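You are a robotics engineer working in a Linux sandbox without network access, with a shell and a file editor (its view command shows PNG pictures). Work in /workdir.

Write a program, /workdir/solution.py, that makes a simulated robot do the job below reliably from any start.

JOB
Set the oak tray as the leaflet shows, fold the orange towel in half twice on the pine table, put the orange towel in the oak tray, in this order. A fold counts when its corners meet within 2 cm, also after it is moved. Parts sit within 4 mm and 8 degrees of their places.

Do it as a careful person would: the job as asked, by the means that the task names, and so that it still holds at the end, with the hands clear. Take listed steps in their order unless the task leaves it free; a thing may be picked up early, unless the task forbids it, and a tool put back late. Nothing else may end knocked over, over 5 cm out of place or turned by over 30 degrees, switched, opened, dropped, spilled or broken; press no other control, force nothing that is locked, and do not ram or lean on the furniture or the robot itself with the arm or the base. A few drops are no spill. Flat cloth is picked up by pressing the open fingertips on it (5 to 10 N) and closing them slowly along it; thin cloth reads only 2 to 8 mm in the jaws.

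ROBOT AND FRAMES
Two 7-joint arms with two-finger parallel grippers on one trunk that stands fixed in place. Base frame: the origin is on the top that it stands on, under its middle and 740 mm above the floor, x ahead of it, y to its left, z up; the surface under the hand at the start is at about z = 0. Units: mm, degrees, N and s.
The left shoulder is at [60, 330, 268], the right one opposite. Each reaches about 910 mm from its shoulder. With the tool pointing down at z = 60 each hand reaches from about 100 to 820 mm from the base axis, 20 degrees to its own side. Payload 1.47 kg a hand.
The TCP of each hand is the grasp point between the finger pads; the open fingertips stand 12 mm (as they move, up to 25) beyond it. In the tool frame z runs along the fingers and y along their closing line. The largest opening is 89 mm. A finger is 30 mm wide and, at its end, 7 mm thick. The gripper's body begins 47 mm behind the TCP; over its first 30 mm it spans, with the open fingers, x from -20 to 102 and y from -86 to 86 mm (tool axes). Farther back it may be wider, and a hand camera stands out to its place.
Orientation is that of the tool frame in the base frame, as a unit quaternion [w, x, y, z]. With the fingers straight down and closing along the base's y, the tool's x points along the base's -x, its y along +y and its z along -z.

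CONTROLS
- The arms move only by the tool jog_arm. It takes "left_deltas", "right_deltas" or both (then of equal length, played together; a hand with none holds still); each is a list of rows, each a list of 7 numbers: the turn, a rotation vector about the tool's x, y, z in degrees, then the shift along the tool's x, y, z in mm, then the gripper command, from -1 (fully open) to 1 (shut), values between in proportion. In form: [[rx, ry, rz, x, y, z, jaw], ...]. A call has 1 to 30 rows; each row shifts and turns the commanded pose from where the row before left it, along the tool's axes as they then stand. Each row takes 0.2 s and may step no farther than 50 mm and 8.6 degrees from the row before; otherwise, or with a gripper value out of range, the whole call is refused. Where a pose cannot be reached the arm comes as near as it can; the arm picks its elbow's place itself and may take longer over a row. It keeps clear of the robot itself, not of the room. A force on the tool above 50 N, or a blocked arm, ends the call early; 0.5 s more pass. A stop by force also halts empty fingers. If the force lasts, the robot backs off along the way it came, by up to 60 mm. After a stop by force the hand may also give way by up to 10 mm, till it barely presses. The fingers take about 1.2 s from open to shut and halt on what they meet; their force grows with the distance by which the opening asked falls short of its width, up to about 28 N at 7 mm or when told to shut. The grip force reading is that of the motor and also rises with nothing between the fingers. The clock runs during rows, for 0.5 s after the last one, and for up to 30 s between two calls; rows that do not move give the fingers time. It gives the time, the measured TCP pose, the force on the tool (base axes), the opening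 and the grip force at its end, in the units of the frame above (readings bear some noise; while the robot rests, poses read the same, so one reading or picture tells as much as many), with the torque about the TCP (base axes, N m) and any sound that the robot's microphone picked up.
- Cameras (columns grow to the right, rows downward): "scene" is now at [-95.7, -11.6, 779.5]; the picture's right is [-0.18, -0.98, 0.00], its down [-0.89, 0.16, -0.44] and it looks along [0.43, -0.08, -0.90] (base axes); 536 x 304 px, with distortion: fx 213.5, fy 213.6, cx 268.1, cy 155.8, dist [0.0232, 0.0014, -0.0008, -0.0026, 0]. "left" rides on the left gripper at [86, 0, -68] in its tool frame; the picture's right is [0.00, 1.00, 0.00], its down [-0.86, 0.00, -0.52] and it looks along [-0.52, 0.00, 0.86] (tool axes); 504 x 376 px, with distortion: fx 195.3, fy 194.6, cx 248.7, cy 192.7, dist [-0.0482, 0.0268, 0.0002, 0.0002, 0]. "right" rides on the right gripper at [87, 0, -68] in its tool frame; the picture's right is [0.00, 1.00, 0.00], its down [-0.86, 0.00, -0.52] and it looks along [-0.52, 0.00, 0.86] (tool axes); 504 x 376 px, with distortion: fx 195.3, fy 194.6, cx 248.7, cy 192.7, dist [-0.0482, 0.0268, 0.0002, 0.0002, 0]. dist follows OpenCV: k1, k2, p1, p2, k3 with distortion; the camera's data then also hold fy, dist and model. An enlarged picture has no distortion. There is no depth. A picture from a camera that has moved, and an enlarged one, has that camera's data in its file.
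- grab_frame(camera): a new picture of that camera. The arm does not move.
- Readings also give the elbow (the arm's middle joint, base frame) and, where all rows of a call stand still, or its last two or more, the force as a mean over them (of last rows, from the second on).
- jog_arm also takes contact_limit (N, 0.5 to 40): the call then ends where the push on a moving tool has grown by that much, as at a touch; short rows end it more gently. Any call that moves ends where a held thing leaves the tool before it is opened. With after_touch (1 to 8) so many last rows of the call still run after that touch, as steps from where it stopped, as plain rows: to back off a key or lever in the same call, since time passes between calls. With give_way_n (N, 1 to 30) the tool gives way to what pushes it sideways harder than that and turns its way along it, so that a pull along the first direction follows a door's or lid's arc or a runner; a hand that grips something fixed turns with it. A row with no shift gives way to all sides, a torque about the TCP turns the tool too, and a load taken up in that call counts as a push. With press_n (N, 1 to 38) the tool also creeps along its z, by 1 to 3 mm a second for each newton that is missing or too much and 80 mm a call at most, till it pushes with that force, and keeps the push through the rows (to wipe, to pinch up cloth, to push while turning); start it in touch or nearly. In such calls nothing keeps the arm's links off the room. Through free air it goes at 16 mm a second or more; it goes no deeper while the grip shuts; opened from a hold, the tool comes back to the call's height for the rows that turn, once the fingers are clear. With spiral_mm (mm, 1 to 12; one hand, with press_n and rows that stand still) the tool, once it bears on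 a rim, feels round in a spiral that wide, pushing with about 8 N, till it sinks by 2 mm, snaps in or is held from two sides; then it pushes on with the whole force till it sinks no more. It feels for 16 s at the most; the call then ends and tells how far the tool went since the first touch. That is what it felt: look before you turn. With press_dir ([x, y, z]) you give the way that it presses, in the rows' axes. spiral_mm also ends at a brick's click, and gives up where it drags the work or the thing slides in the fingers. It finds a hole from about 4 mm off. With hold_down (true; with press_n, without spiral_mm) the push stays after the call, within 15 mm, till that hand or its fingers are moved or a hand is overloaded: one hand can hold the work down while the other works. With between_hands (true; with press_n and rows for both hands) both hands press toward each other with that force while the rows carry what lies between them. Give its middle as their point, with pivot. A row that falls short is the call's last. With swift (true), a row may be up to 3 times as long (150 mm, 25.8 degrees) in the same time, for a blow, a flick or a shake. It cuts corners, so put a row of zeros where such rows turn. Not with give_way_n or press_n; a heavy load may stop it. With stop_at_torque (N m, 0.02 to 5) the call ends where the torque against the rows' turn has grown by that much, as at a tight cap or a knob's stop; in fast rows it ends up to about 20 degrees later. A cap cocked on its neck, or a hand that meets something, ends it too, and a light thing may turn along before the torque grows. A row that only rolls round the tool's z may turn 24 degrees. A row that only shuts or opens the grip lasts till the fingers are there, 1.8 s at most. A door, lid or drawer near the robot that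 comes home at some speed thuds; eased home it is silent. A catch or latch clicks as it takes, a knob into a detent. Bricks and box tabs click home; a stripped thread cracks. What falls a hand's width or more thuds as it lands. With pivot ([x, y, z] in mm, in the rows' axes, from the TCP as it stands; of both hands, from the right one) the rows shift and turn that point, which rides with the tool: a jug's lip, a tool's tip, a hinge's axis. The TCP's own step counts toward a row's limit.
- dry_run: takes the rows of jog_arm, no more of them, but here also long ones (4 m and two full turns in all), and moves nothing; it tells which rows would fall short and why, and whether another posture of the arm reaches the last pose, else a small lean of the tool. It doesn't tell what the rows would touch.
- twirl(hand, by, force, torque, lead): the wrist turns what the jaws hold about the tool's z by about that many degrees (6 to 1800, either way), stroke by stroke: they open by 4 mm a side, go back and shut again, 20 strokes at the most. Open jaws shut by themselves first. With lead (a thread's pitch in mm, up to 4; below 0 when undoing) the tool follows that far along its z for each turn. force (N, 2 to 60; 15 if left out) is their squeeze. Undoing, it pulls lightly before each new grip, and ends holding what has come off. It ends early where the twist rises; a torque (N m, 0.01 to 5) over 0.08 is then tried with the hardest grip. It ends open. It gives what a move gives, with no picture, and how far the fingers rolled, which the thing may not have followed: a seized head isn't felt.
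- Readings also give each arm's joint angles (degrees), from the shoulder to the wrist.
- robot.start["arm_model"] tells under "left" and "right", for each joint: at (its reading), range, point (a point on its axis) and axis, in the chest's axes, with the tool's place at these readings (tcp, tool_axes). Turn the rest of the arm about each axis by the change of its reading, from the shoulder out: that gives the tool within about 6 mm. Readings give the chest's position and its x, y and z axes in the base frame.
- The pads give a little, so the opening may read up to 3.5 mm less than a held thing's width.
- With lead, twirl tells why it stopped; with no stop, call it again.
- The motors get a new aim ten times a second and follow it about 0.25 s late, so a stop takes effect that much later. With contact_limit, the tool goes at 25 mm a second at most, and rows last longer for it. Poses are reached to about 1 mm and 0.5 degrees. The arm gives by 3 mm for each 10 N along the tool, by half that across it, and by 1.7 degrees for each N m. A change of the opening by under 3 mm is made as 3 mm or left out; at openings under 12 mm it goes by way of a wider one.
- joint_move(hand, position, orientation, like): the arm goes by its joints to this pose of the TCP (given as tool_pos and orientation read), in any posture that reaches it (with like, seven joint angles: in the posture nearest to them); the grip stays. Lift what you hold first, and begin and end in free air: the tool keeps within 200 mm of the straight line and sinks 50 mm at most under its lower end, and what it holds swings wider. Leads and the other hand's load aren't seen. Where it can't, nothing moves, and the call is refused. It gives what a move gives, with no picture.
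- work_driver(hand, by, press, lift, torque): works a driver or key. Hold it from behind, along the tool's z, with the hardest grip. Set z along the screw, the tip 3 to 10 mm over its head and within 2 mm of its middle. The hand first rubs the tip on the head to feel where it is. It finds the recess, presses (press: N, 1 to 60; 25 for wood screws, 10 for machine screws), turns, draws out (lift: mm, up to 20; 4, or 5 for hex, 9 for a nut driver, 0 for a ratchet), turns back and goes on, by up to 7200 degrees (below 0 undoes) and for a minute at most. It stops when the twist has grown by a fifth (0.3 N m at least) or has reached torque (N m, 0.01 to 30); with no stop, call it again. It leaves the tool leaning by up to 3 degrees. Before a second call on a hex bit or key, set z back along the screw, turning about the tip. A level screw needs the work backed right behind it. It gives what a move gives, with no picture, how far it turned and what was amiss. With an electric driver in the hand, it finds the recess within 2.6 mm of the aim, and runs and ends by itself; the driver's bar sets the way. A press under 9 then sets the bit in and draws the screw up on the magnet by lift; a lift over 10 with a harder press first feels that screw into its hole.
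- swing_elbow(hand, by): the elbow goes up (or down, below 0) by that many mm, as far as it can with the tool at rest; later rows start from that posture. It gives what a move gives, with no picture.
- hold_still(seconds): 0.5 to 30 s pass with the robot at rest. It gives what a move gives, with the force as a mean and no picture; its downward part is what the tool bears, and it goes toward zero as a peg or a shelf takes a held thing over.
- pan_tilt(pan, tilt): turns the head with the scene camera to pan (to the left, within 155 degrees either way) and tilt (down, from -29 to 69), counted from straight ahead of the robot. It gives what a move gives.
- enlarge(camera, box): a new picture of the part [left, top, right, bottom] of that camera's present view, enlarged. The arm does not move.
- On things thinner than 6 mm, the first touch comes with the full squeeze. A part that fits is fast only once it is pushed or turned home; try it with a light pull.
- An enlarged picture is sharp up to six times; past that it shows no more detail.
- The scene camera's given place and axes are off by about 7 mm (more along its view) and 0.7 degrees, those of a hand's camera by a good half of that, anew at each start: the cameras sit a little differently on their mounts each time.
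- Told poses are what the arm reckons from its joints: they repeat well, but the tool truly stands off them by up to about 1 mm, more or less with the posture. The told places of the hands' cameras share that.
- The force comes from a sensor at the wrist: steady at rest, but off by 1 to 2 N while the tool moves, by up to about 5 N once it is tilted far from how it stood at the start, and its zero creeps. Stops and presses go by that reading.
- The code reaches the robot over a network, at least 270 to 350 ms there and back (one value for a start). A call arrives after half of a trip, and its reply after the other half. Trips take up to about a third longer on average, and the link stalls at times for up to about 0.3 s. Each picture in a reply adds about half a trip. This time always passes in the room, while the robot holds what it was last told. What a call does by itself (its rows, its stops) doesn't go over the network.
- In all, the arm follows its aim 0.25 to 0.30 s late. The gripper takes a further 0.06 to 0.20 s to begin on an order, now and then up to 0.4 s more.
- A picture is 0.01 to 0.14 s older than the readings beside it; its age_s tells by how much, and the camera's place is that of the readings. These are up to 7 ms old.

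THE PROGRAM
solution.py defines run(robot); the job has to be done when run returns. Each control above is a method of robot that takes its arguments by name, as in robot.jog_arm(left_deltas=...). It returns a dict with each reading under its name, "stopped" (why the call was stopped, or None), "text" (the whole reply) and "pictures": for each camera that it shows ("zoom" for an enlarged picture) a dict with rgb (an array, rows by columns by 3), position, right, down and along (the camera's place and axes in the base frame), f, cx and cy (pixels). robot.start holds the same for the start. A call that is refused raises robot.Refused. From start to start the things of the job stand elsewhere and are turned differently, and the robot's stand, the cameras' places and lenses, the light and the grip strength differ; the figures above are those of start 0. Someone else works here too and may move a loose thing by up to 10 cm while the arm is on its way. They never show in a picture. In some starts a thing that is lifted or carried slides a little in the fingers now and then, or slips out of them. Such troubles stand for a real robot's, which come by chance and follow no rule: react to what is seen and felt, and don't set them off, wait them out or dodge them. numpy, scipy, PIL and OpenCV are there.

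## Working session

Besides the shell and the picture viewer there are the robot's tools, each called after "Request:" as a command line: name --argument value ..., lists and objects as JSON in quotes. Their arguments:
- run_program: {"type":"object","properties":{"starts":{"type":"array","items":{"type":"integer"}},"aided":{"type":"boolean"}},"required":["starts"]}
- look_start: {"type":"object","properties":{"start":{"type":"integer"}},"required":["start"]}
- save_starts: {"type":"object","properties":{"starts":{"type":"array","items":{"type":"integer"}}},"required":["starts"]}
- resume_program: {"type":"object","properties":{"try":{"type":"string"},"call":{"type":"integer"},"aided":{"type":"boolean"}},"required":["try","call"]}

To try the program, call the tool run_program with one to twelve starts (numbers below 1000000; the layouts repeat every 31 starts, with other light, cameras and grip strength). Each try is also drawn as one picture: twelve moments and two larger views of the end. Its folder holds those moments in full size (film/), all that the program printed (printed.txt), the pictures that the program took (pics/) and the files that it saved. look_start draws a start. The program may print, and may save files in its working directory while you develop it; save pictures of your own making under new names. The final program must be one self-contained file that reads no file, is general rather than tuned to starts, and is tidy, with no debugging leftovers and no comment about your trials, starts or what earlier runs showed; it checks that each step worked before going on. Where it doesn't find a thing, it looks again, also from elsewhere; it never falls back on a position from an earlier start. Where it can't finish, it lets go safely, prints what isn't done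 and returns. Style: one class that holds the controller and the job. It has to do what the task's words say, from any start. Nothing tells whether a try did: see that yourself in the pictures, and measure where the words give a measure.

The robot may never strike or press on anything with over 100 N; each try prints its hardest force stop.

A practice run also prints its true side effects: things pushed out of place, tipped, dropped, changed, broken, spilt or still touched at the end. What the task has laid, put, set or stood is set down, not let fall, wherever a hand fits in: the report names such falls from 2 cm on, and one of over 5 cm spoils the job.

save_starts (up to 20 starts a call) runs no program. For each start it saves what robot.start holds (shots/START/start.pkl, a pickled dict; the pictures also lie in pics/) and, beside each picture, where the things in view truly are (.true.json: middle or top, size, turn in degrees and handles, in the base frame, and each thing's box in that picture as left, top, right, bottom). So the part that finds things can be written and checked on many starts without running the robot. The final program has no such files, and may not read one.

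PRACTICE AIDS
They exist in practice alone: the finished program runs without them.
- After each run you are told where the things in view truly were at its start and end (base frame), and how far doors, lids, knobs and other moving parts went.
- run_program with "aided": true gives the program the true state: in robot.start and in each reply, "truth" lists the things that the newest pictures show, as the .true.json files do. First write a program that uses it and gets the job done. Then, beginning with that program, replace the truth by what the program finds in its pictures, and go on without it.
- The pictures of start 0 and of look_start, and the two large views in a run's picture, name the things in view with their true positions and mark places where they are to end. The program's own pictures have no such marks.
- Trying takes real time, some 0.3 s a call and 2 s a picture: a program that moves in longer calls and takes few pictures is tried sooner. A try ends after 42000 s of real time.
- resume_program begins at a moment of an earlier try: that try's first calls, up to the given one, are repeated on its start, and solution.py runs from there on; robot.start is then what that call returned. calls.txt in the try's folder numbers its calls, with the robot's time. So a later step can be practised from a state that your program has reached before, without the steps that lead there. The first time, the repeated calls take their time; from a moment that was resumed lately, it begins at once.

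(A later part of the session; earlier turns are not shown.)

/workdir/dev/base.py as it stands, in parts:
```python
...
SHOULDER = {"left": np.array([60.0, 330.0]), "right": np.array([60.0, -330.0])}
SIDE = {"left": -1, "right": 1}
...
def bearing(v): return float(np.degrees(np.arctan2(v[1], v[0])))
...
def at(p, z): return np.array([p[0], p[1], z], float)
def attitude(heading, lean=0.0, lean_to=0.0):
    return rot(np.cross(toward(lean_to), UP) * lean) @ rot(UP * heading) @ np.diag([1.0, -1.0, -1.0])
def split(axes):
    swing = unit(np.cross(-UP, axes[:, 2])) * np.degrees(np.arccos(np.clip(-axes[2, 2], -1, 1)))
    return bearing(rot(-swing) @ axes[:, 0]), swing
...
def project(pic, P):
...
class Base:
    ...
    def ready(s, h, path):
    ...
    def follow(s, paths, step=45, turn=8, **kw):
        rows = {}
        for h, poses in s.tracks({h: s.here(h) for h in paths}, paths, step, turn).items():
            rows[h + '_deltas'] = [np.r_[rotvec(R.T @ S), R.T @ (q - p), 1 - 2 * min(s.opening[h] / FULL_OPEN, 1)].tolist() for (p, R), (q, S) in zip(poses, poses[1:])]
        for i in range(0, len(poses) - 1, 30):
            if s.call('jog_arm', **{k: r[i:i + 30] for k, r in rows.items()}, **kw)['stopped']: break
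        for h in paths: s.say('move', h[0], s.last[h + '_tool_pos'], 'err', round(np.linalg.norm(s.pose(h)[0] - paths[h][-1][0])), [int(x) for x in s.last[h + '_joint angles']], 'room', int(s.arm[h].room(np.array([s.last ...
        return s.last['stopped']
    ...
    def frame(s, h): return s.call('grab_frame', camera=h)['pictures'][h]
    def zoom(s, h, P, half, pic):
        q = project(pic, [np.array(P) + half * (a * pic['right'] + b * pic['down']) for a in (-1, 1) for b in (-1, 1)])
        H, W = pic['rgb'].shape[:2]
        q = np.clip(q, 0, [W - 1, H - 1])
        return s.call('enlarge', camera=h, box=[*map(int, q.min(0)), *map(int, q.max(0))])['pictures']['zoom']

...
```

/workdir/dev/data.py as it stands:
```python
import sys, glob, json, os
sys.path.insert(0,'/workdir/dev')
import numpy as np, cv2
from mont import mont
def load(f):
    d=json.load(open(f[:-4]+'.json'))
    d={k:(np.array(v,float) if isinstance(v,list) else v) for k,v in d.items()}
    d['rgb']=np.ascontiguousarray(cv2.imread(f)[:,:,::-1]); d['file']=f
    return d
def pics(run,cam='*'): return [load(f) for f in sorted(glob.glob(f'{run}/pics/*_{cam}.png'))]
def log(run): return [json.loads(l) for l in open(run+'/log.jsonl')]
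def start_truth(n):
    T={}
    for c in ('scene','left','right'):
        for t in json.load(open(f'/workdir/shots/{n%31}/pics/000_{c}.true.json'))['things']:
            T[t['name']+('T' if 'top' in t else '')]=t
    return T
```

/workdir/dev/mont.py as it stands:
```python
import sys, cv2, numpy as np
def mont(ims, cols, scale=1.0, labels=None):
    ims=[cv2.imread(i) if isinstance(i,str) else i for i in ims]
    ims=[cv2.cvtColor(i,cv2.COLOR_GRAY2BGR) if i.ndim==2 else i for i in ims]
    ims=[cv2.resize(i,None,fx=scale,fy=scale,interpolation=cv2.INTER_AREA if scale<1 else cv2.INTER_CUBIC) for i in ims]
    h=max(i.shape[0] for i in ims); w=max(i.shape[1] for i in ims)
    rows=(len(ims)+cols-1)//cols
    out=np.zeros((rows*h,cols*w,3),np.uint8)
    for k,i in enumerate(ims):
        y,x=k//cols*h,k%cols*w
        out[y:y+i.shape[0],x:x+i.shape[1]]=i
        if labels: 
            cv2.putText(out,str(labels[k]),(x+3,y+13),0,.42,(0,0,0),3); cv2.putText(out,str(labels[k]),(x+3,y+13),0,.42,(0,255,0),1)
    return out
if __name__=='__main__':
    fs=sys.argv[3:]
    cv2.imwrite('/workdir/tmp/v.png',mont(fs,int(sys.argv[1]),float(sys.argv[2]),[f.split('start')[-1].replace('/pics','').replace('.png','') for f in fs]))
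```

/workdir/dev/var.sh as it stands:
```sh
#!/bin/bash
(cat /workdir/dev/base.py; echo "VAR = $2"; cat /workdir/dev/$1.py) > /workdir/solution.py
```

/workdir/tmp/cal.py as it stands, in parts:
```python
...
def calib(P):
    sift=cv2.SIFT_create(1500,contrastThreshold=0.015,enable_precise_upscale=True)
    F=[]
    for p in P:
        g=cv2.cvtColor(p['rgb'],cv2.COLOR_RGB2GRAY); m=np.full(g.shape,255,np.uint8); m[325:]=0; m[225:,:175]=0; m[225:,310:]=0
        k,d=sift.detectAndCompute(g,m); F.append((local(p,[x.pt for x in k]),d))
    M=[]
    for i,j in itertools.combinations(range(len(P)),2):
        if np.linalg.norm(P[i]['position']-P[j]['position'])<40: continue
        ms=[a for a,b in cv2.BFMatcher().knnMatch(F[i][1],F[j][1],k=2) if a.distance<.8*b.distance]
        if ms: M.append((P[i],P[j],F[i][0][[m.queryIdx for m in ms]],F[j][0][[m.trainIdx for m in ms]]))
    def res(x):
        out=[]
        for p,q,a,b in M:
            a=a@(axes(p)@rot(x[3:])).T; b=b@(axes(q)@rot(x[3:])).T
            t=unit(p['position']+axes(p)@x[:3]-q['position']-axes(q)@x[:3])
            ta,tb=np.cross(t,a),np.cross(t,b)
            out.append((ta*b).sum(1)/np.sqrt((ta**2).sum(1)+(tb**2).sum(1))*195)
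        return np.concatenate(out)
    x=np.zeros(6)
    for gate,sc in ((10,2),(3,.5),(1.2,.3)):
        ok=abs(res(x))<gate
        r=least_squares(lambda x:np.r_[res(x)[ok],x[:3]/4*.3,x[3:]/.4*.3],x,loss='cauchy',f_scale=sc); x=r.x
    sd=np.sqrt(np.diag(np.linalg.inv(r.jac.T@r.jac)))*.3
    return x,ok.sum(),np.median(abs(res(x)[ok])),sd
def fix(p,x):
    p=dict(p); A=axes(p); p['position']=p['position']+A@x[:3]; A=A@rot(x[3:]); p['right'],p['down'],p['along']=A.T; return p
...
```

View /workdir/tmp/v.png

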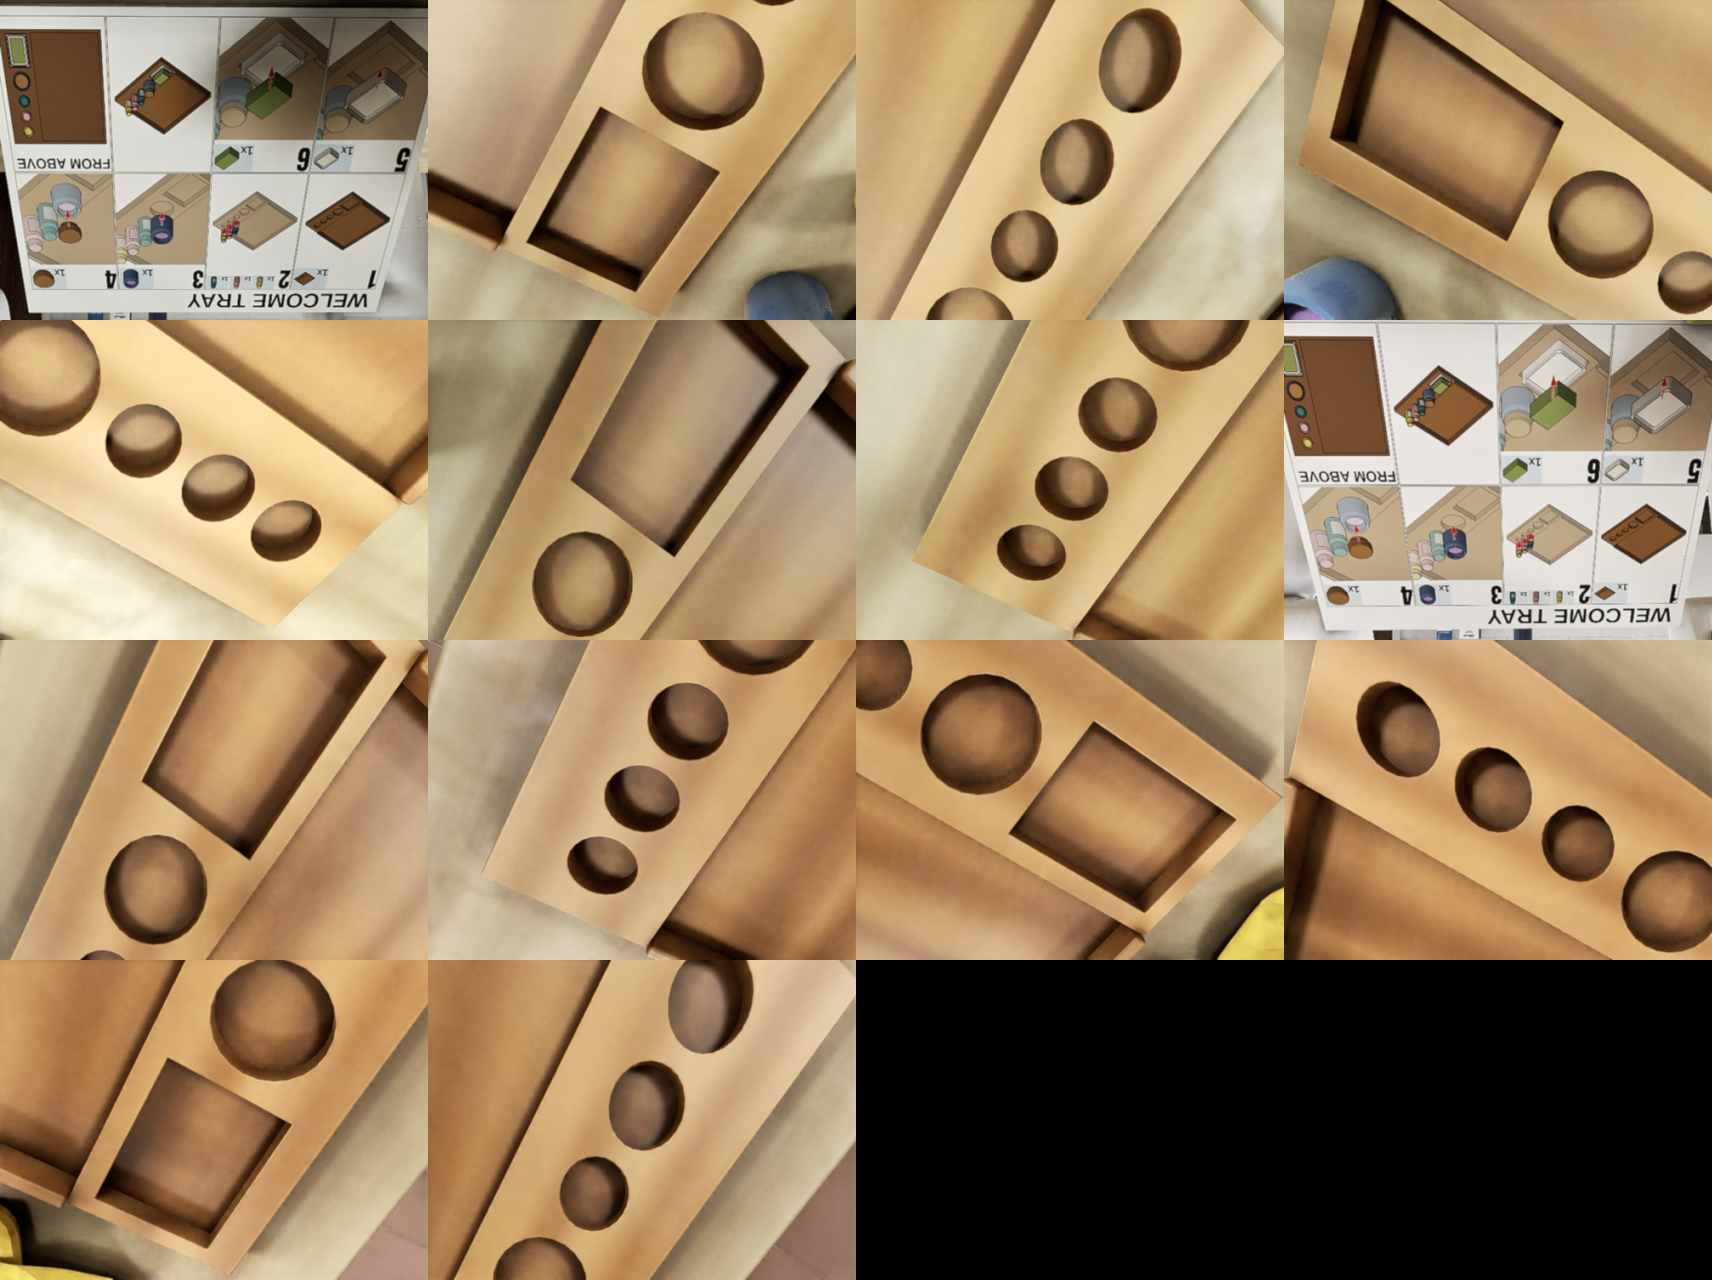

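```bash
cd /workdir && python3 - <<'EOF'
import sys; sys.path.insert(0,'dev')
from data import *
for n in range(31):
    T=start_truth(n); print(n,[(k.split()[-1][:4] if 'mini' not in k else k[0],t['tilt']) for k,t in T.items() if t.get('tilt')],'corkz',T['wide cork']['centre'][2] if 'wide cork' in T else None,end=' | ')
EOF
cat > dev/e6.py <<'EOF'
def run(robot):
    s = Base(robot); s.frame('scene'); things = {t['name']: t for t in s.last['truth'] if 'top' not in t}
    for l, r in (((450, 300, 300, -135), (450, -260, 300, 135)), ((520, 330, 270, -90), (540, -250, 260, 90)), ((470, 260, 250, -45), (520, -240, 230, 45)), ((480, 180, 230, 0), (450, -270, 230, 0)),
                 ((560, 330, 230, 20), (450, -110, 230, 0)), ((450, 450, 280, -60), (450, 60, 230, -15)), ((450, 500, 300, -90), (520, -20, 230, -60))):
        s.follow({h: [(np.array(p[:3], float), attitude(p[3]))] for h, p in (('left', l), ('right', r))})
        for h in SIDE: s.frame(h); things.update({t['name']: t for t in s.last['truth'] if 'top' not in t})
    h = 'right'
    for name in ('yellow miniature', 'pink miniature', 'teal miniature', 'stoneware crock', 'wide cork', 'china dish', 'olive soap tablet'):
        for turn in (-35, 35):
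            c = np.array(things[name]['centre']); R = attitude(bearing(c[:2] - SHOULDER[h]) / 2 + turn)
            s.ready(h, [(at(c, 140) + 25 * R[:, 0], R)])
            pic = s.frame(h); things.update({t['name']: t for t in s.last['truth'] if 'top' not in t})
            s.zoom(h, things[name]['centre'], 65, pic)
EOF
dev/var.sh e6 0
```

```text
0 [('y', 90)] corkz 19.0 | 1 [('croc', 11)] corkz 19.0 | 2 [] corkz 19.0 | 3 [('t', 90), ('p', 90)] corkz 19.0 | 4 [] corkz 19.0 | 5 [('t', 90)] corkz 19.0 | 6 [('y', 90)] corkz 11.0 | 7 [('t', 90), ('p', 90)] corkz 19.0 | 8 [('t', 90)] corkz 19.0 | 9 [('p', 90)] corkz 19.0 | 10 [('dish', 13)] corkz 19.0 | 11 [('croc', 12)] corkz 19.0 | 12 [('t', 90), ('p', 90), ('dish', 9)] corkz 11.0 | 13 [('p', 90)] corkz 19.0 | 14 [] corkz 19.0 | 15 [] corkz 19.0 | 16 [] corkz 19.0 | 17 [] corkz 19.0 | 18 [] corkz 19.0 | 19 [('p', 90), ('croc', 12)] corkz 19.0 | 20 [('dish', 11)] corkz 19.0 | 21 [] corkz 19.0 | 22 [('y', 90)] corkz 19.0 | 23 [('p', 90)] corkz 19.0 | 24 [('dish', 10)] corkz 11.0 | 25 [('p', 90)] corkz 19.0 | 26 [('cork', 25), ('dish', 10)] corkz 15.0 | 27 [] corkz 19.0 | 28 [('dish', 8)] corkz 19.0 | 29 [('tabl', 17)] corkz 19.0 | 30 [('t', 90)] corkz 19.0 | 
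```

Request:
run_program --starts '[43,88,122,143,161,210]' --aided true

```text
start 43: the program ran to its end; ended at 88 s after 65 calls; force stops 0; side effects: none; picture: runs/029_start43/film.png
truly, at the start (base frame, mm): oak tray middle [573.0, -148.0, 12.0], turned 89.0 degrees; teal miniature middle [437.0, 41.0, 14.0], turned 88.0 degrees; pink miniature middle [371.0, 213.0, 14.0], turned -1.0 degrees; yellow miniature middle [345.0, 35.0, 44.0], turned 90.0 degrees; stoneware crock middle [345.0, -30.0, 31.0], turned 90.0 degrees; wide cork middle [418.0, 107.0, 11.0], turned -75.0 degrees; china dish middle [311.0, -276.0, 19.0], turned -45.0 degrees; olive soap tablet middle [312.0, -110.0, 19.0], turned -143.0 degrees; orange towel middle [633.0, 265.0, 23.0], its own corners [[617.0, 337.0, 3.0], [528.0, 230.0, 15.0], [718.0, 216.0, 3.0], [637.0, 337.0, 79.0]], 29% lying open; pine table top [340.0, -10.0, 0.0], turned -90.0 degrees; oak tray top [572.0, -186.0, 6.0], turned 89.0 degrees; toiletries board middle [345.0, -50.0, 4.0], turned 90.0 degrees; oak tray leaflet middle [168.0, 2.0, 133.0], turned 90.0 degrees
truly, at the end (base frame, mm): oak tray middle [573.0, -148.0, 12.0], turned 89.0 degrees; teal miniature middle [437.0, 41.0, 14.0], turned 88.0 degrees; pink miniature middle [371.0, 213.0, 14.0], turned -1.0 degrees; yellow miniature middle [345.0, 35.0, 44.0], turned 90.0 degrees; stoneware crock middle [345.0, -30.0, 31.0], turned 90.0 degrees; wide cork middle [418.0, 107.0, 11.0], turned -75.0 degrees; china dish middle [311.0, -276.0, 19.0], turned -45.0 degrees; olive soap tablet middle [312.0, -110.0, 19.0], turned -143.0 degrees; orange towel middle [633.0, 265.0, 23.0], its own corners [[617.0,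 337.0, 3.0], [528.0, 230.0, 15.0], [718.0, 216.0, 3.0], [637.0, 337.0, 79.0]], 29% lying open; pine table top [340.0, -10.0, 0.0], turned -90.0 degrees; oak tray top [572.0, -186.0, 6.0], turned 89.0 degrees; toiletries board middle [345.0, -50.0, 4.0], turned 90.0 degrees; oak tray leaflet middle [168.0, 2.0, 133.0], turned 90.0 degrees

start 88: the program ran to its end; ended at 79 s after 64 calls; force stops 0; side effects: none; picture: runs/029_start88/film.png
truly, at the start (base frame, mm): oak tray middle [572.0, -280.0, 12.0], turned 94.0 degrees; teal miniature middle [345.0, -9.0, 44.0], turned 90.0 degrees; pink miniature middle [334.0, 67.0, 44.0], turned -172.0 degrees; yellow miniature middle [408.0, 4.0, 36.0], turned -87.0 degrees; stoneware crock middle [328.0, -136.0, 31.0], turned -160.0 degrees; wide cork middle [397.0, -72.0, 15.0], turned 176.0 degrees; china dish middle [357.0, -378.0, 19.0], turned 119.0 degrees; olive soap tablet middle [345.0, -264.0, 19.0], turned 90.0 degrees; orange towel middle [610.0, 153.0, 20.0], its own corners [[618.0, 221.0, 3.0], [491.0, 137.0, 12.0], [665.0, 87.0, 3.0], [683.0, 190.0, 4.0]], 31% lying open; pine table top [340.0, -110.0, 0.0], turned -90.0 degrees; oak tray top [575.0, -318.0, 6.0], turned 94.0 degrees; oak tray leaflet middle [175.0, -27.0, 133.0], turned 91.0 degrees; toiletries board middle [345.0, -150.0, 4.0], turned 90.0 degrees
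truly, at the end (base frame, mm): oak tray middle [572.0, -280.0, 12.0], turned 94.0 degrees; teal miniature middle [345.0, -9.0, 44.0], turned 90.0 degrees; pink miniature middle [334.0, 67.0, 44.0], turned -172.0 degrees; yellow miniature middle [408.0, 4.0, 36.0], turned -87.0 degrees; stoneware crock middle [328.0, -136.0, 31.0], turned -160.0 degrees; wide cork middle [397.0, -72.0, 15.0], turned 176.0 degrees; china dish middle [357.0, -378.0, 19.0], turned 119.0 degrees; olive soap tablet middle [345.0, -264.0, 19.0], turned 90.0 degrees; orange towel middle [610.0, 153.0, 20.0], its own corners [[618.0, 221.0, 3.0], [491.0, 137.0, 12.0], [665.0, 87.0, 3.0], [683.0, 190.0, 4.0]], 31% lying open; pine table top [340.0, -110.0, 0.0], turned -90.0 degrees; oak tray top [575.0, -318.0, 6.0], turned 94.0 degrees; toiletries board middle [345.0, -150.0, 4.0], turned 90.0 degrees; oak tray leaflet middle [175.0, -27.0, 133.0], turned 91.0 degrees; yellow t-shirt middle [606.0, -542.0, 31.0], its own corners (two of the hem, then the upper outer ends) [[574.0, -553.0, 9.0], [600.0, -560.0, 1.0], [664.0, -628.0, 1.0], [579.0, -442.0, 2.0]], the middle of its top edge [649.0, -525.0, 2.0], 22% lying open

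start 122: the program ran to its end; ended at 76 s after 64 calls; force stops 0; side effects: none; picture: runs/029_start122/film.png
truly, at the start (base frame, mm): oak tray middle [552.0, -166.0, 12.0], turned -2.0 degrees; teal miniature middle [412.0, 88.0, 36.0], turned 23.0 degrees; pink miniature middle [376.0, 142.0, 44.0], turned -88.0 degrees; yellow miniature middle [421.0, 14.0, 36.0], turned -95.0 degrees; stoneware crock middle [354.0, 2.0, 31.0], turned -166.0 degrees; wide cork middle [363.0, -106.0, 19.0], turned -21.0 degrees; china dish middle [342.0, -267.0, 20.0], turned -51.0 degrees; olive soap tablet middle [289.0, -165.0, 15.0], turned 0.0 degrees; orange towel middle [655.0, 301.0, 16.0], its own corners [[621.0, 361.0, 3.0], [557.0, 232.0, 15.0], [748.0, 266.0, -12.0], [697.0, 391.0, 3.0]], 33% lying open; pine table top [340.0, -10.0, 0.0], turned -90.0 degrees; oak tray top [514.0, -164.0, 6.0], turned -2.0 degrees; toiletries board middle [345.0, -50.0, 4.0], turned 90.0 degrees; oak tray leaflet middle [170.0, 20.0, 133.0], turned 90.0 degrees; yellow t-shirt middle [606.0, -442.0, 31.0], its own corners (two of the hem, then the upper outer ends) [[574.0, -453.0, 9.0], [600.0, -460.0, 1.0], [664.0, -528.0, 1.0], [579.0, -342.0, 2.0]], the middle of its top edge [649.0, -425.0, 2.0], 22% lying open
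truly, at the end (base frame, mm): oak tray middle [552.0, -166.0, 12.0], turned -2.0 degrees; teal miniature middle [412.0, 88.0, 36.0], turned 23.0 degrees; pink miniature middle [376.0, 142.0, 44.0], turned -88.0 degrees; yellow miniature middle [421.0, 14.0, 36.0], turned -95.0 degrees; stoneware crock middle [354.0, 2.0, 31.0], turned -166.0 degrees; wide cork middle [363.0, -106.0, 19.0], turned -21.0 degrees; china dish middle [342.0, -267.0, 20.0], turned -51.0 degrees; olive soap tablet middle [289.0, -165.0, 15.0], turned 0.0 degrees; orange towel middle [655.0, 301.0, 16.0], its own corners [[621.0, 361.0, 3.0], [557.0, 232.0, 15.0], [748.0, 266.0, -12.0], [697.0, 391.0, 3.0]], 33% lying open; pine table top [340.0, -10.0, 0.0], turned -90.0 degrees; oak tray top [514.0, -164.0, 6.0], turned -2.0 degrees; toiletries board middle [345.0, -50.0, 4.0], turned 90.0 degrees; oak tray leaflet middle [170.0, 20.0, 133.0], turned 90.0 degrees; yellow t-shirt middle [606.0, -442.0, 31.0], its own corners (two of the hem, then the upper outer ends) [[574.0, -453.0, 9.0], [600.0, -460.0, 1.0], [664.0, -528.0, 1.0], [579.0, -342.0, 2.0]], the middle of its top edge [649.0, -425.0, 2.0], 22% lying open

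start 143: the program ran to its end; ended at 80 s after 64 calls; force stops 0; side effects: none; picture: runs/029_start143/film.png
truly, at the start (base frame, mm): oak tray middle [577.0, -134.0, 12.0], turned 91.0 degrees; teal miniature middle [345.0, 91.0, 44.0], turned 90.0 degrees; pink miniature middle [341.0, 215.0, 14.0], turned 0.0 degrees; yellow miniature middle [334.0, 14.0, 44.0], turned 7.0 degrees; stoneware crock middle [409.0, 62.0, 27.0], turned -56.0 degrees; wide cork middle [356.0, -57.0, 19.0], turned 180.0 degrees; china dish middle [330.0, -257.0, 20.0], turned -45.0 degrees; olive soap tablet middle [369.0, -162.0, 19.0], turned 63.0 degrees; orange towel middle [612.0, 189.0, 21.0], its own corners [[627.0, 255.0, 3.0], [500.0, 185.0, 15.0], [678.0, 117.0, 3.0], [625.0, 259.0, 59.0]], 29% lying open; pine table top [340.0, -10.0, 0.0], turned -90.0 degrees; oak tray top [578.0, -172.0, 6.0], turned 91.0 degrees; toiletries board middle [345.0, -50.0, 4.0], turned 90.0 degrees; oak tray leaflet middle [178.0, 40.0, 133.0], turned 87.0 degrees
truly, at the end (base frame, mm): oak tray middle [577.0, -134.0, 12.0], turned 91.0 degrees; teal miniature middle [345.0, 91.0, 44.0], turned 90.0 degrees; pink miniature middle [341.0, 215.0, 14.0], turned 0.0 degrees; yellow miniature middle [334.0, 14.0, 44.0], turned 7.0 degrees; stoneware crock middle [409.0, 62.0, 27.0], turned -56.0 degrees; wide cork middle [356.0, -57.0, 19.0], turned 180.0 degrees; china dish middle [330.0, -257.0, 20.0], turned -45.0 degrees; olive soap tablet middle [369.0, -162.0, 19.0], turned 63.0 degrees; orange towel middle [612.0, 189.0, 21.0], its own corners [[627.0, 255.0, 3.0], [500.0, 185.0, 15.0], [678.0, 117.0, 3.0], [625.0, 259.0, 59.0]], 29% lying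 open; pine table top [340.0, -10.0, 0.0], turned -90.0 degrees; oak tray top [578.0, -172.0, 6.0], turned 91.0 degrees; toiletries board middle [345.0, -50.0, 4.0], turned 90.0 degrees; oak tray leaflet middle [178.0, 40.0, 133.0], turned 87.0 degrees; yellow t-shirt middle [606.0, -442.0, 31.0], its own corners (two of the hem, then the upper outer ends) [[574.0, -453.0, 9.0], [600.0, -460.0, 1.0], [664.0, -528.0, 1.0], [579.0, -342.0, 2.0]], the middle of its top edge [649.0, -425.0, 2.0], 22% lying open

start 161: the program ran to its end; ended at 81 s after 64 calls; force stops 0; side effects: none; picture: runs/029_start161/film.png
truly, at the start (base frame, mm): oak tray middle [581.0, -158.0, 12.0], turned 90.0 degrees; teal miniature middle [386.0, -84.0, 44.0], turned 13.0 degrees; pink miniature middle [353.0, 164.0, 44.0], turned -154.0 degrees; yellow miniature middle [424.0, 103.0, 14.0], turned -90.0 degrees; stoneware crock middle [325.0, -97.0, 31.0], turned 73.0 degrees; wide cork middle [414.0, 23.0, 11.0], turned 141.0 degrees; china dish middle [325.0, -250.0, 20.0], turned 88.0 degrees; olive soap tablet middle [345.0, -164.0, 19.0], turned 90.0 degrees; orange towel middle [595.0, 190.0, 22.0], its own corners [[589.0, 261.0, 3.0], [490.0, 159.0, 14.0], [680.0, 138.0, 3.0], [594.0, 264.0, 66.0]], 27% lying open; pine table top [340.0, -10.0, 0.0], turned -90.0 degrees; oak tray top [581.0, -196.0, 6.0], turned 90.0 degrees; toiletries board middle [345.0, -50.0, 4.0], turned 90.0 degrees; oak tray leaflet middle [180.0, 36.0, 133.0], turned 89.0 degrees; yellow t-shirt middle [606.0, -442.0, 31.0], its own corners (two of the hem, then the upper outer ends) [[574.0, -453.0, 9.0], [600.0, -460.0, 1.0], [664.0, -528.0, 1.0], [579.0, -342.0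, 2.0]], the middle of its top edge [649.0, -425.0, 2.0], 22% lying open
truly, at the end (base frame, mm): oak tray middle [581.0, -158.0, 12.0], turned 90.0 degrees; teal miniature middle [386.0, -84.0, 44.0], turned 13.0 degrees; pink miniature middle [353.0, 164.0, 44.0], turned -154.0 degrees; yellow miniature middle [424.0, 103.0, 14.0], turned -90.0 degrees; stoneware crock middle [325.0, -97.0, 31.0], turned 73.0 degrees; wide cork middle [414.0, 23.0, 11.0], turned 141.0 degrees; china dish middle [325.0, -250.0, 20.0], turned 88.0 degrees; olive soap tablet middle [345.0, -164.0, 19.0], turned 90.0 degrees; orange towel middle [595.0, 190.0, 22.0], its own corners [[589.0, 261.0, 3.0], [490.0, 159.0, 14.0], [680.0, 138.0, 3.0], [594.0, 264.0, 66.0]], 27% lying open; pine table top [340.0, -10.0, 0.0], turned -90.0 degrees; oak tray top [581.0, -196.0, 6.0], turned 90.0 degrees; toiletries board middle [345.0, -50.0, 4.0], turned 90.0 degrees; oak tray leaflet middle [180.0, 36.0, 133.0], turned 89.0 degrees; yellow t-shirt middle [606.0, -442.0, 31.0], its own corners (two of the hem, then the upper outer ends) [[574.0, -453.0, 9.0], [600.0, -460.0, 1.0], [664.0, -528.0, 1.0], [579.0, -342.0, 2.0]], the middle of its top edge [649.0, -425.0, 2.0], 22% lying open

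start 210: the program ran to its end; ended at 77 s after 64 calls; force stops 0; side effects: none; picture: runs/029_start210/film.png
truly, at the start (base frame, mm): oak tray middle [575.0, -161.0, 12.0], turned 88.0 degrees; teal miniature middle [335.0, -17.0, 44.0], turned 163.0 degrees; pink miniature middle [345.0, 147.0, 44.0], turned 90.0 degrees; yellow miniature middle [345.0, 35.0, 44.0], turned 90.0 degrees; stoneware crock middle [352.0, -79.0, 31.0], turned -5.0 degrees; wide cork middle [419.0, 33.0, 11.0], turned 67.0 degrees; china dish middle [305.0, -274.0, 19.0], turned -170.0 degrees; olive soap tablet middle [332.0, -176.0, 19.0], turned -169.0 degrees; orange towel middle [619.0, 246.0, 22.0], its own corners [[590.0, 312.0, 3.0], [528.0, 181.0, 15.0], [713.0, 225.0, 3.0], [590.0, 304.0, 69.0]], 29% lying open; pine table top [340.0, -10.0, 0.0], turned -90.0 degrees; oak tray top [574.0, -199.0, 6.0], turned 88.0 degrees; toiletries board middle [345.0, -50.0, 4.0], turned 90.0 degrees; oak tray leaflet middle [167.0, 13.0, 133.0], turned 90.0 degrees
truly, at the end (base frame, mm): oak tray middle [575.0, -161.0, 12.0], turned 88.0 degrees; teal miniature middle [335.0, -17.0, 44.0], turned 163.0 degrees; pink miniature middle [345.0, 147.0, 44.0], turned 90.0 degrees; yellow miniature middle [345.0, 35.0, 44.0], turned 90.0 degrees; stoneware crock middle [352.0, -79.0, 31.0], turned -5.0 degrees; wide cork middle [419.0, 33.0, 11.0], turned 67.0 degrees; china dish middle [305.0, -274.0, 19.0], turned -170.0 degrees; olive soap tablet middle [332.0, -176.0, 19.0], turned -169.0 degrees; orange towel middle [619.0, 246.0, 22.0], its own corners [[590.0, 312.0, 3.0], [528.0, 181.0, 15.0], [713.0, 225.0, 3.0], [590.0, 304.0, 69.0]],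 29% lying open; pine table top [340.0, -10.0, 0.0], turned -90.0 degrees; oak tray top [574.0, -199.0, 6.0], turned 88.0 degrees; toiletries board middle [345.0, -50.0, 4.0], turned 90.0 degrees; oak tray leaflet middle [167.0, 13.0, 133.0], turned 90.0 degrees; yellow t-shirt middle [606.0, -442.0, 31.0], its own corners (two of the hem, then the upper outer ends) [[574.0, -453.0, 9.0], [600.0, -460.0, 1.0], [664.0, -528.0, 1.0], [579.0, -342.0, 2.0]], the middle of its top edge [649.0, -425.0, 2.0], 22% lying open
```

```bash
cd /workdir && grep -h TEXT runs/029_*/say.txt | cut -c1-150; python3 - <<'EOF'
import sys; sys.path.insert(0,'dev')
from data import *
fs=[]
for n in (43,88,122,143,161,210): fs+=sorted(glob.glob(f'runs/029_start{n}/pics/*zoom.png'))[::2]
cv2.imwrite('tmp/v.png',mont(fs,7,0.55))
EOF
```

```text
(no output)
```

View /workdir/tmp/v.png

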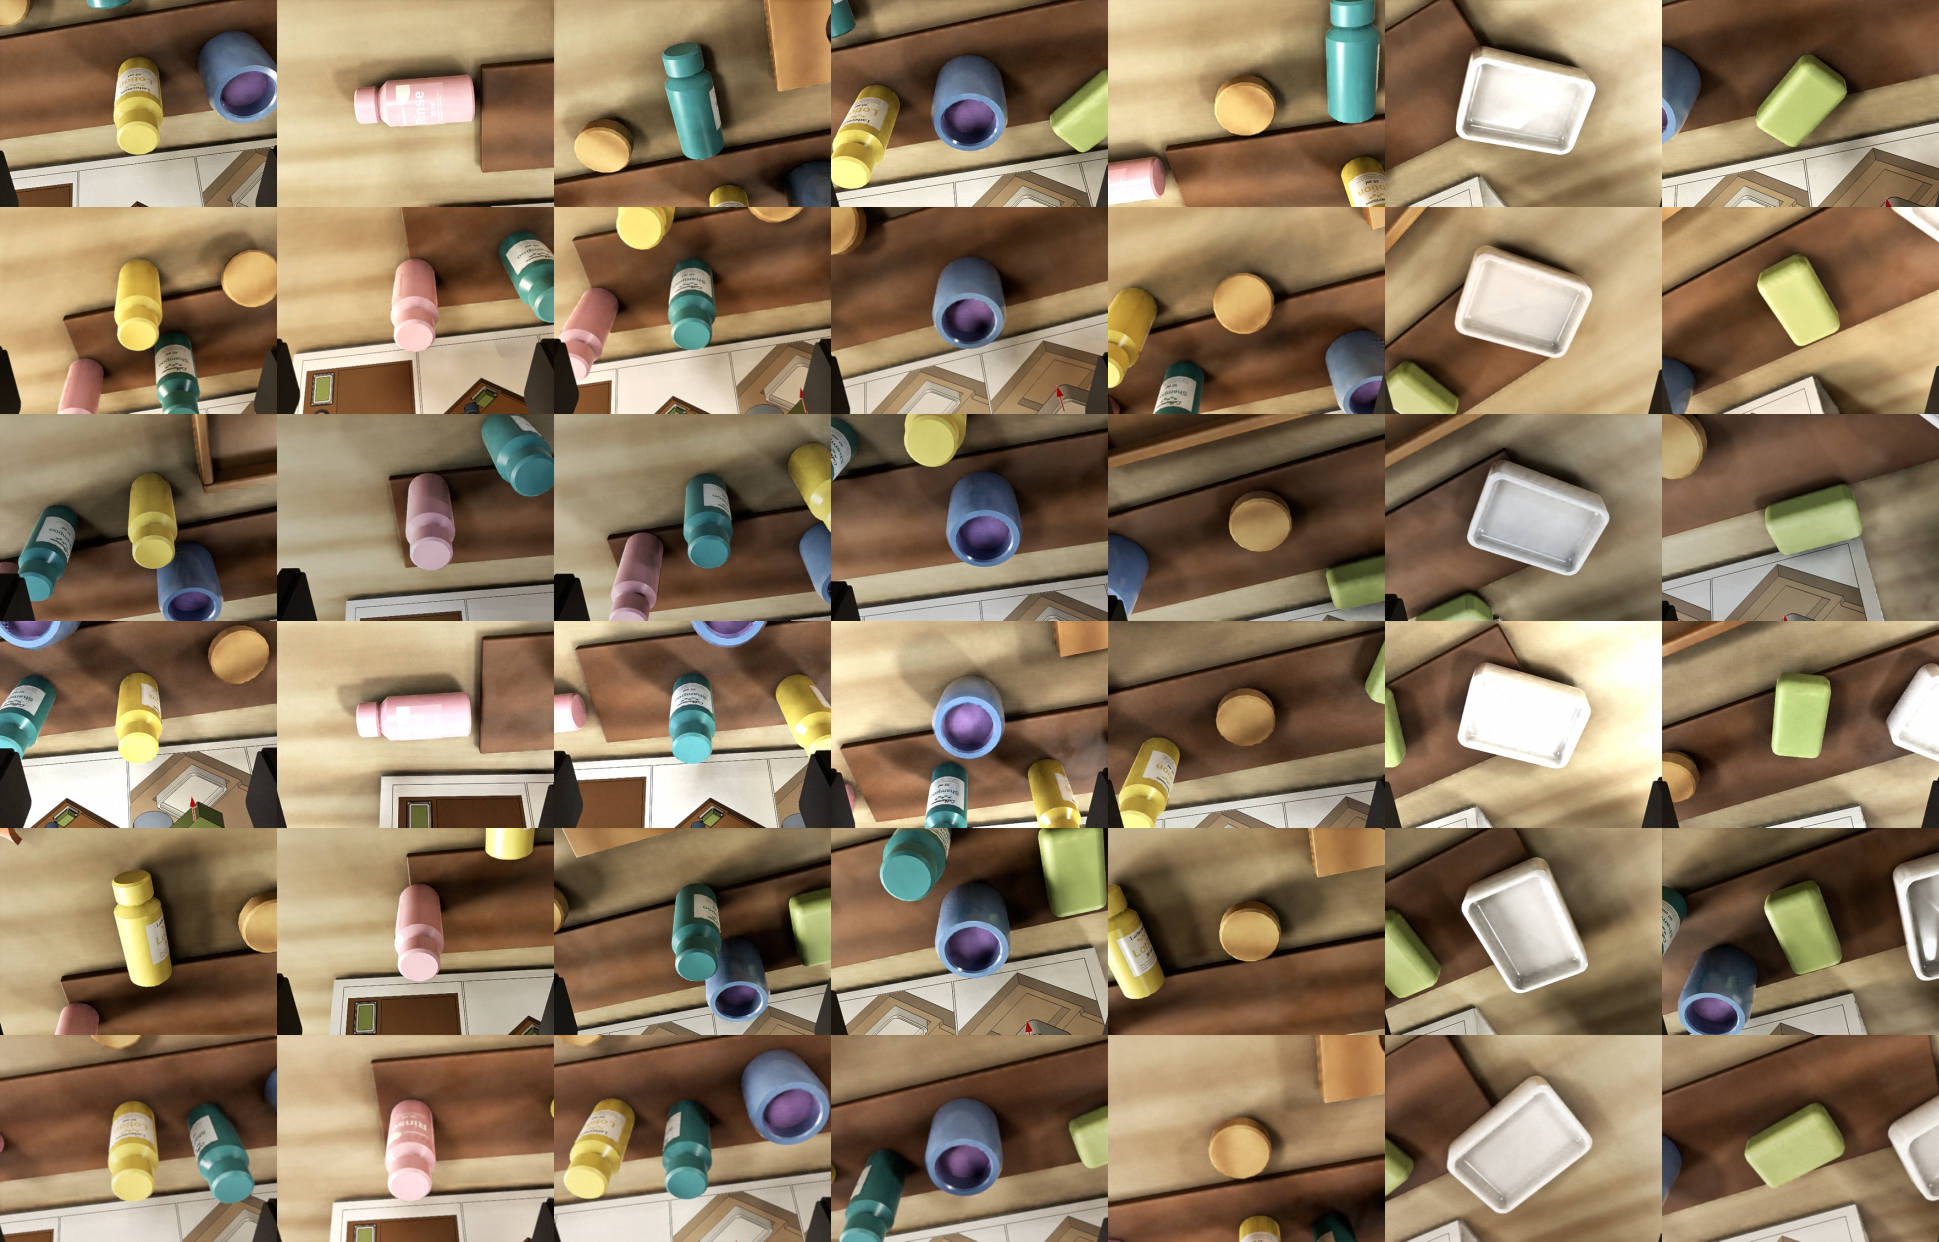

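```bash
cd /workdir
cat > tmp/p0.py <<'EOF'
import sys; sys.path.insert(0,'tmp')
from cal import *
import pickle
np.set_printoptions(precision=2,suppress=True)
X={}
for n in (43,88,122,143,161,210):
    for c in ('left','right'):
        P=pics(f'runs/029_start{n}',c); t=time.time()
        r=calib(P[:8]); X[n,c]=r[0]; print(n,c,r[0],r[1],r[3],round(time.time()-t,1))
        if c=='right': r=calib(P[:8]+P[8::3]); print('      all',r[0],r[1]); X[n,'all']=r[0]
pickle.dump(X,open('tmp/X29.pkl','wb'))
EOF
python3 tmp/p0.py
cat > tmp/p1.py <<'EOF'
import sys; sys.path.insert(0,'tmp')
from cal import *
import pickle
X=pickle.load(open('tmp/X29.pkl','rb')); out=[]
for n in (43,88,122,143,161,210):
    T=start_truth(n); P=[fix(p,X[n,'right']) for p in pics(f'runs/029_start{n}','right')[2:8]]
    im=np.full((500,500,3),40,np.uint8); rng=np.random.default_rng(0); line=[]
    for k,t in T.items():
        if 'centre' not in t: 
            if 'table' not in k: continue
            pts=np.c_[rng.uniform(395,430,300),rng.uniform(-450,350,300),np.zeros(300)]
        else: 
            r={'oak tray':(100,100,0),'toiletries board':(30,200,0),'oak tray leaflet':(0,200,0),'orange towel':(40,40,0),'yellow t-shirt':(40,40,0)}.get(k,(9,9,8))
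            pts=np.array(t['centre'])+rng.uniform(-1,1,(100,3))*r
            if 'leaf' in k: pts+=[88,0,-125]
        C=[]
        for p in P:
            q=project(p,pts).round().astype(int); ok=(q>0).all(1)&(q[:,0]<504)&(q[:,1]<235)&((pts-p['position'])@p['along']>50); C.append(p['rgb'][q[ok,1],q[ok,0]])
        C=np.concatenate(C)
        if not len(C): continue
        L=np.log(C+8.0); u=L[:,0]-L[:,1]; v=L[:,1]-L[:,2]
        for a,b,c in zip(u,v,C): cv2.circle(im,(int(250+a*230),int(330-b*230)),1,tuple(int(x) for x in c[::-1]),-1)
        cv2.putText(im,k.split()[-1][:4] if 'mini' not in k else k[:4],(int(250+np.median(u)*230),int(330-np.median(v)*230)),0,.4,(0,255,0),1)
        line.append((k.split()[-1][:5] if 'mini' not in k else k[:4],round(float(np.median(u)),2),round(float(np.median(v)),2),int(np.median(C.max(1)))))
    print(n,' '.join('%s %s %s %s,'%l for l in sorted(line))); out.append(im)
cv2.imwrite('tmp/v.png',mont(out,3,1))
EOF
python3 tmp/p1.py
```

```text
43 left [-5.14 -1.86 -0.95  0.05  0.24  0.27] 452 [0.28 2.36 3.91 0.05 0.06 0.07] 1.9
43 right [ 0.65  1.46 -0.68 -0.19  0.07  0.31] 615 [0.15 2.2  3.57 0.06 0.03 0.03] 2.1
      all [ 0.85  4.16 -3.75 -0.06  0.04  0.3 ] 1285
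88 left [ 2.41 -4.5  -1.94 -0.25  0.63 -0.47] 378 [0.33 3.41 5.57 0.04 0.05 0.05] 1.3
88 right [ 0.92  1.35 -0.34 -0.36  0.25 -0.03] 689 [0.28 2.12 3.51 0.03 0.04 0.03] 1.4
      all [ 0.64  2.57 -2.32 -0.33  0.27  0.01] 1462
122 left [-0.82 -3.61 -1.51  0.21  0.33  0.08] 484 [0.39 2.87 4.65 0.06 0.06 0.06] 2.0
122 right [-6.76  0.98 -0.63  0.24 -0.27  0.36] 482 [0.18 2.19 3.58 0.07 0.03 0.03] 1.8
      all [-7.43  0.34 -1.01  0.13 -0.14  0.33] 999
143 left [ 0.68 -0.55 -0.66 -0.03 -0.27 -0.47] 376 [0.43 2.11 3.51 0.05 0.06 0.06] 2.8
143 right [ 0.53 -0.87 -2.39 -0.35  0.08  0.27] 564 [0.16 2.82 4.73 0.06 0.03 0.03] 2.5
      all [-0.4   2.12 -8.88 -0.48  0.25  0.22] 1227
161 left [ 6.49  3.65  0.12  0.32 -0.58 -0.46] 452 [0.31 2.31 3.75 0.05 0.05 0.06] 2.7
161 right [-0.68  0.41 -0.14 -0.55 -0.08 -0.02] 554 [0.16 2.1  3.41 0.07 0.03 0.03] 1.6
      all [-1.77  0.94  1.19 -0.41  0.09  0.  ] 1226
210 left [-4.19  2.02  1.02 -0.2   0.25  0.04] 416 [0.3  2.4  3.92 0.04 0.04 0.05] 1.2
210 right [ 1.52 -1.85 -0.6   0.08  0.78 -0.21] 689 [0.21 2.28 3.74 0.03 0.03 0.03] 1.5
      all [ 1.21 -0.26 -2.67  0.13  0.83 -0.24] 1421
43 board 0.33 0.35 104, cork 0.21 0.45 220, crock -0.12 -0.17 125, dish 0.0 0.0 255, leafl 0.04 0.09 181, pink 0.11 0.0 253, table -0.05 0.46 207, table 0.13 0.28 188, teal -0.45 0.01 159, towel 0.75 0.71 175, tray 0.29 0.45 182, yell 0.13 0.66 170,
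88 board 0.32 0.36 109, cork 0.21 0.47 220, crock 0.04 -0.22 140, dish 0.0 0.04 255, leafl 0.06 0.09 218, pink 0.36 0.06 187, table 0.01 0.26 245, table 0.16 0.31 201, teal -0.51 0.08 103, towel 0.72 0.69 162, tray 0.28 0.47 209, yell 0.13 0.74 206,
122 board 0.27 0.26 109, cork 0.17 0.39 180, crock -0.17 -0.27 123, dish -0.01 -0.02 249, leafl 0.0 0.02 153, pink 0.28 -0.07 150, t-shi 0.06 0.58 182, table -0.07 0.39 176, table 0.14 0.25 135, teal -0.51 -0.02 98, towel 0.72 0.61 122, tray 0.26 0.37 159, yell 0.11 0.7 163,
143 board 0.29 0.28 113, cork 0.23 0.44 206, crock 0.21 -0.35 188, dish 0.0 0.0 255, leafl 0.02 0.05 213, pink 0.0 0.0 255, t-shi 0.05 0.7 216, table -0.07 0.38 243, table 0.08 0.2 201, teal -0.58 0.02 110, towel 0.66 0.53 176, tray 0.29 0.41 200, yell 0.12 0.69 215,
161 board 0.29 0.33 101, cork 0.16 0.43 215, crock -0.15 -0.17 93, dish 0.01 0.02 243, leafl 0.03 0.08 176, pink 0.42 0.12 144, table -0.05 0.42 200, table 0.12 0.28 176, teal -0.53 0.08 85, towel 0.82 0.77 99, tray 0.33 0.49 159, yell 0.05 0.22 205,
210 board 0.34 0.32 101, cork 0.16 0.37 221, crock -0.1 -0.17 141, dish 0.02 0.02 243, leafl 0.04 0.05 225, pink 0.33 0.07 191, t-shi 0.09 0.65 203, table -0.02 0.35 207, table 0.15 0.26 189, teal -0.52 0.07 83, towel 0.75 0.58 155, tray 0.29 0.43 179, yell 0.14 0.39 189,
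```

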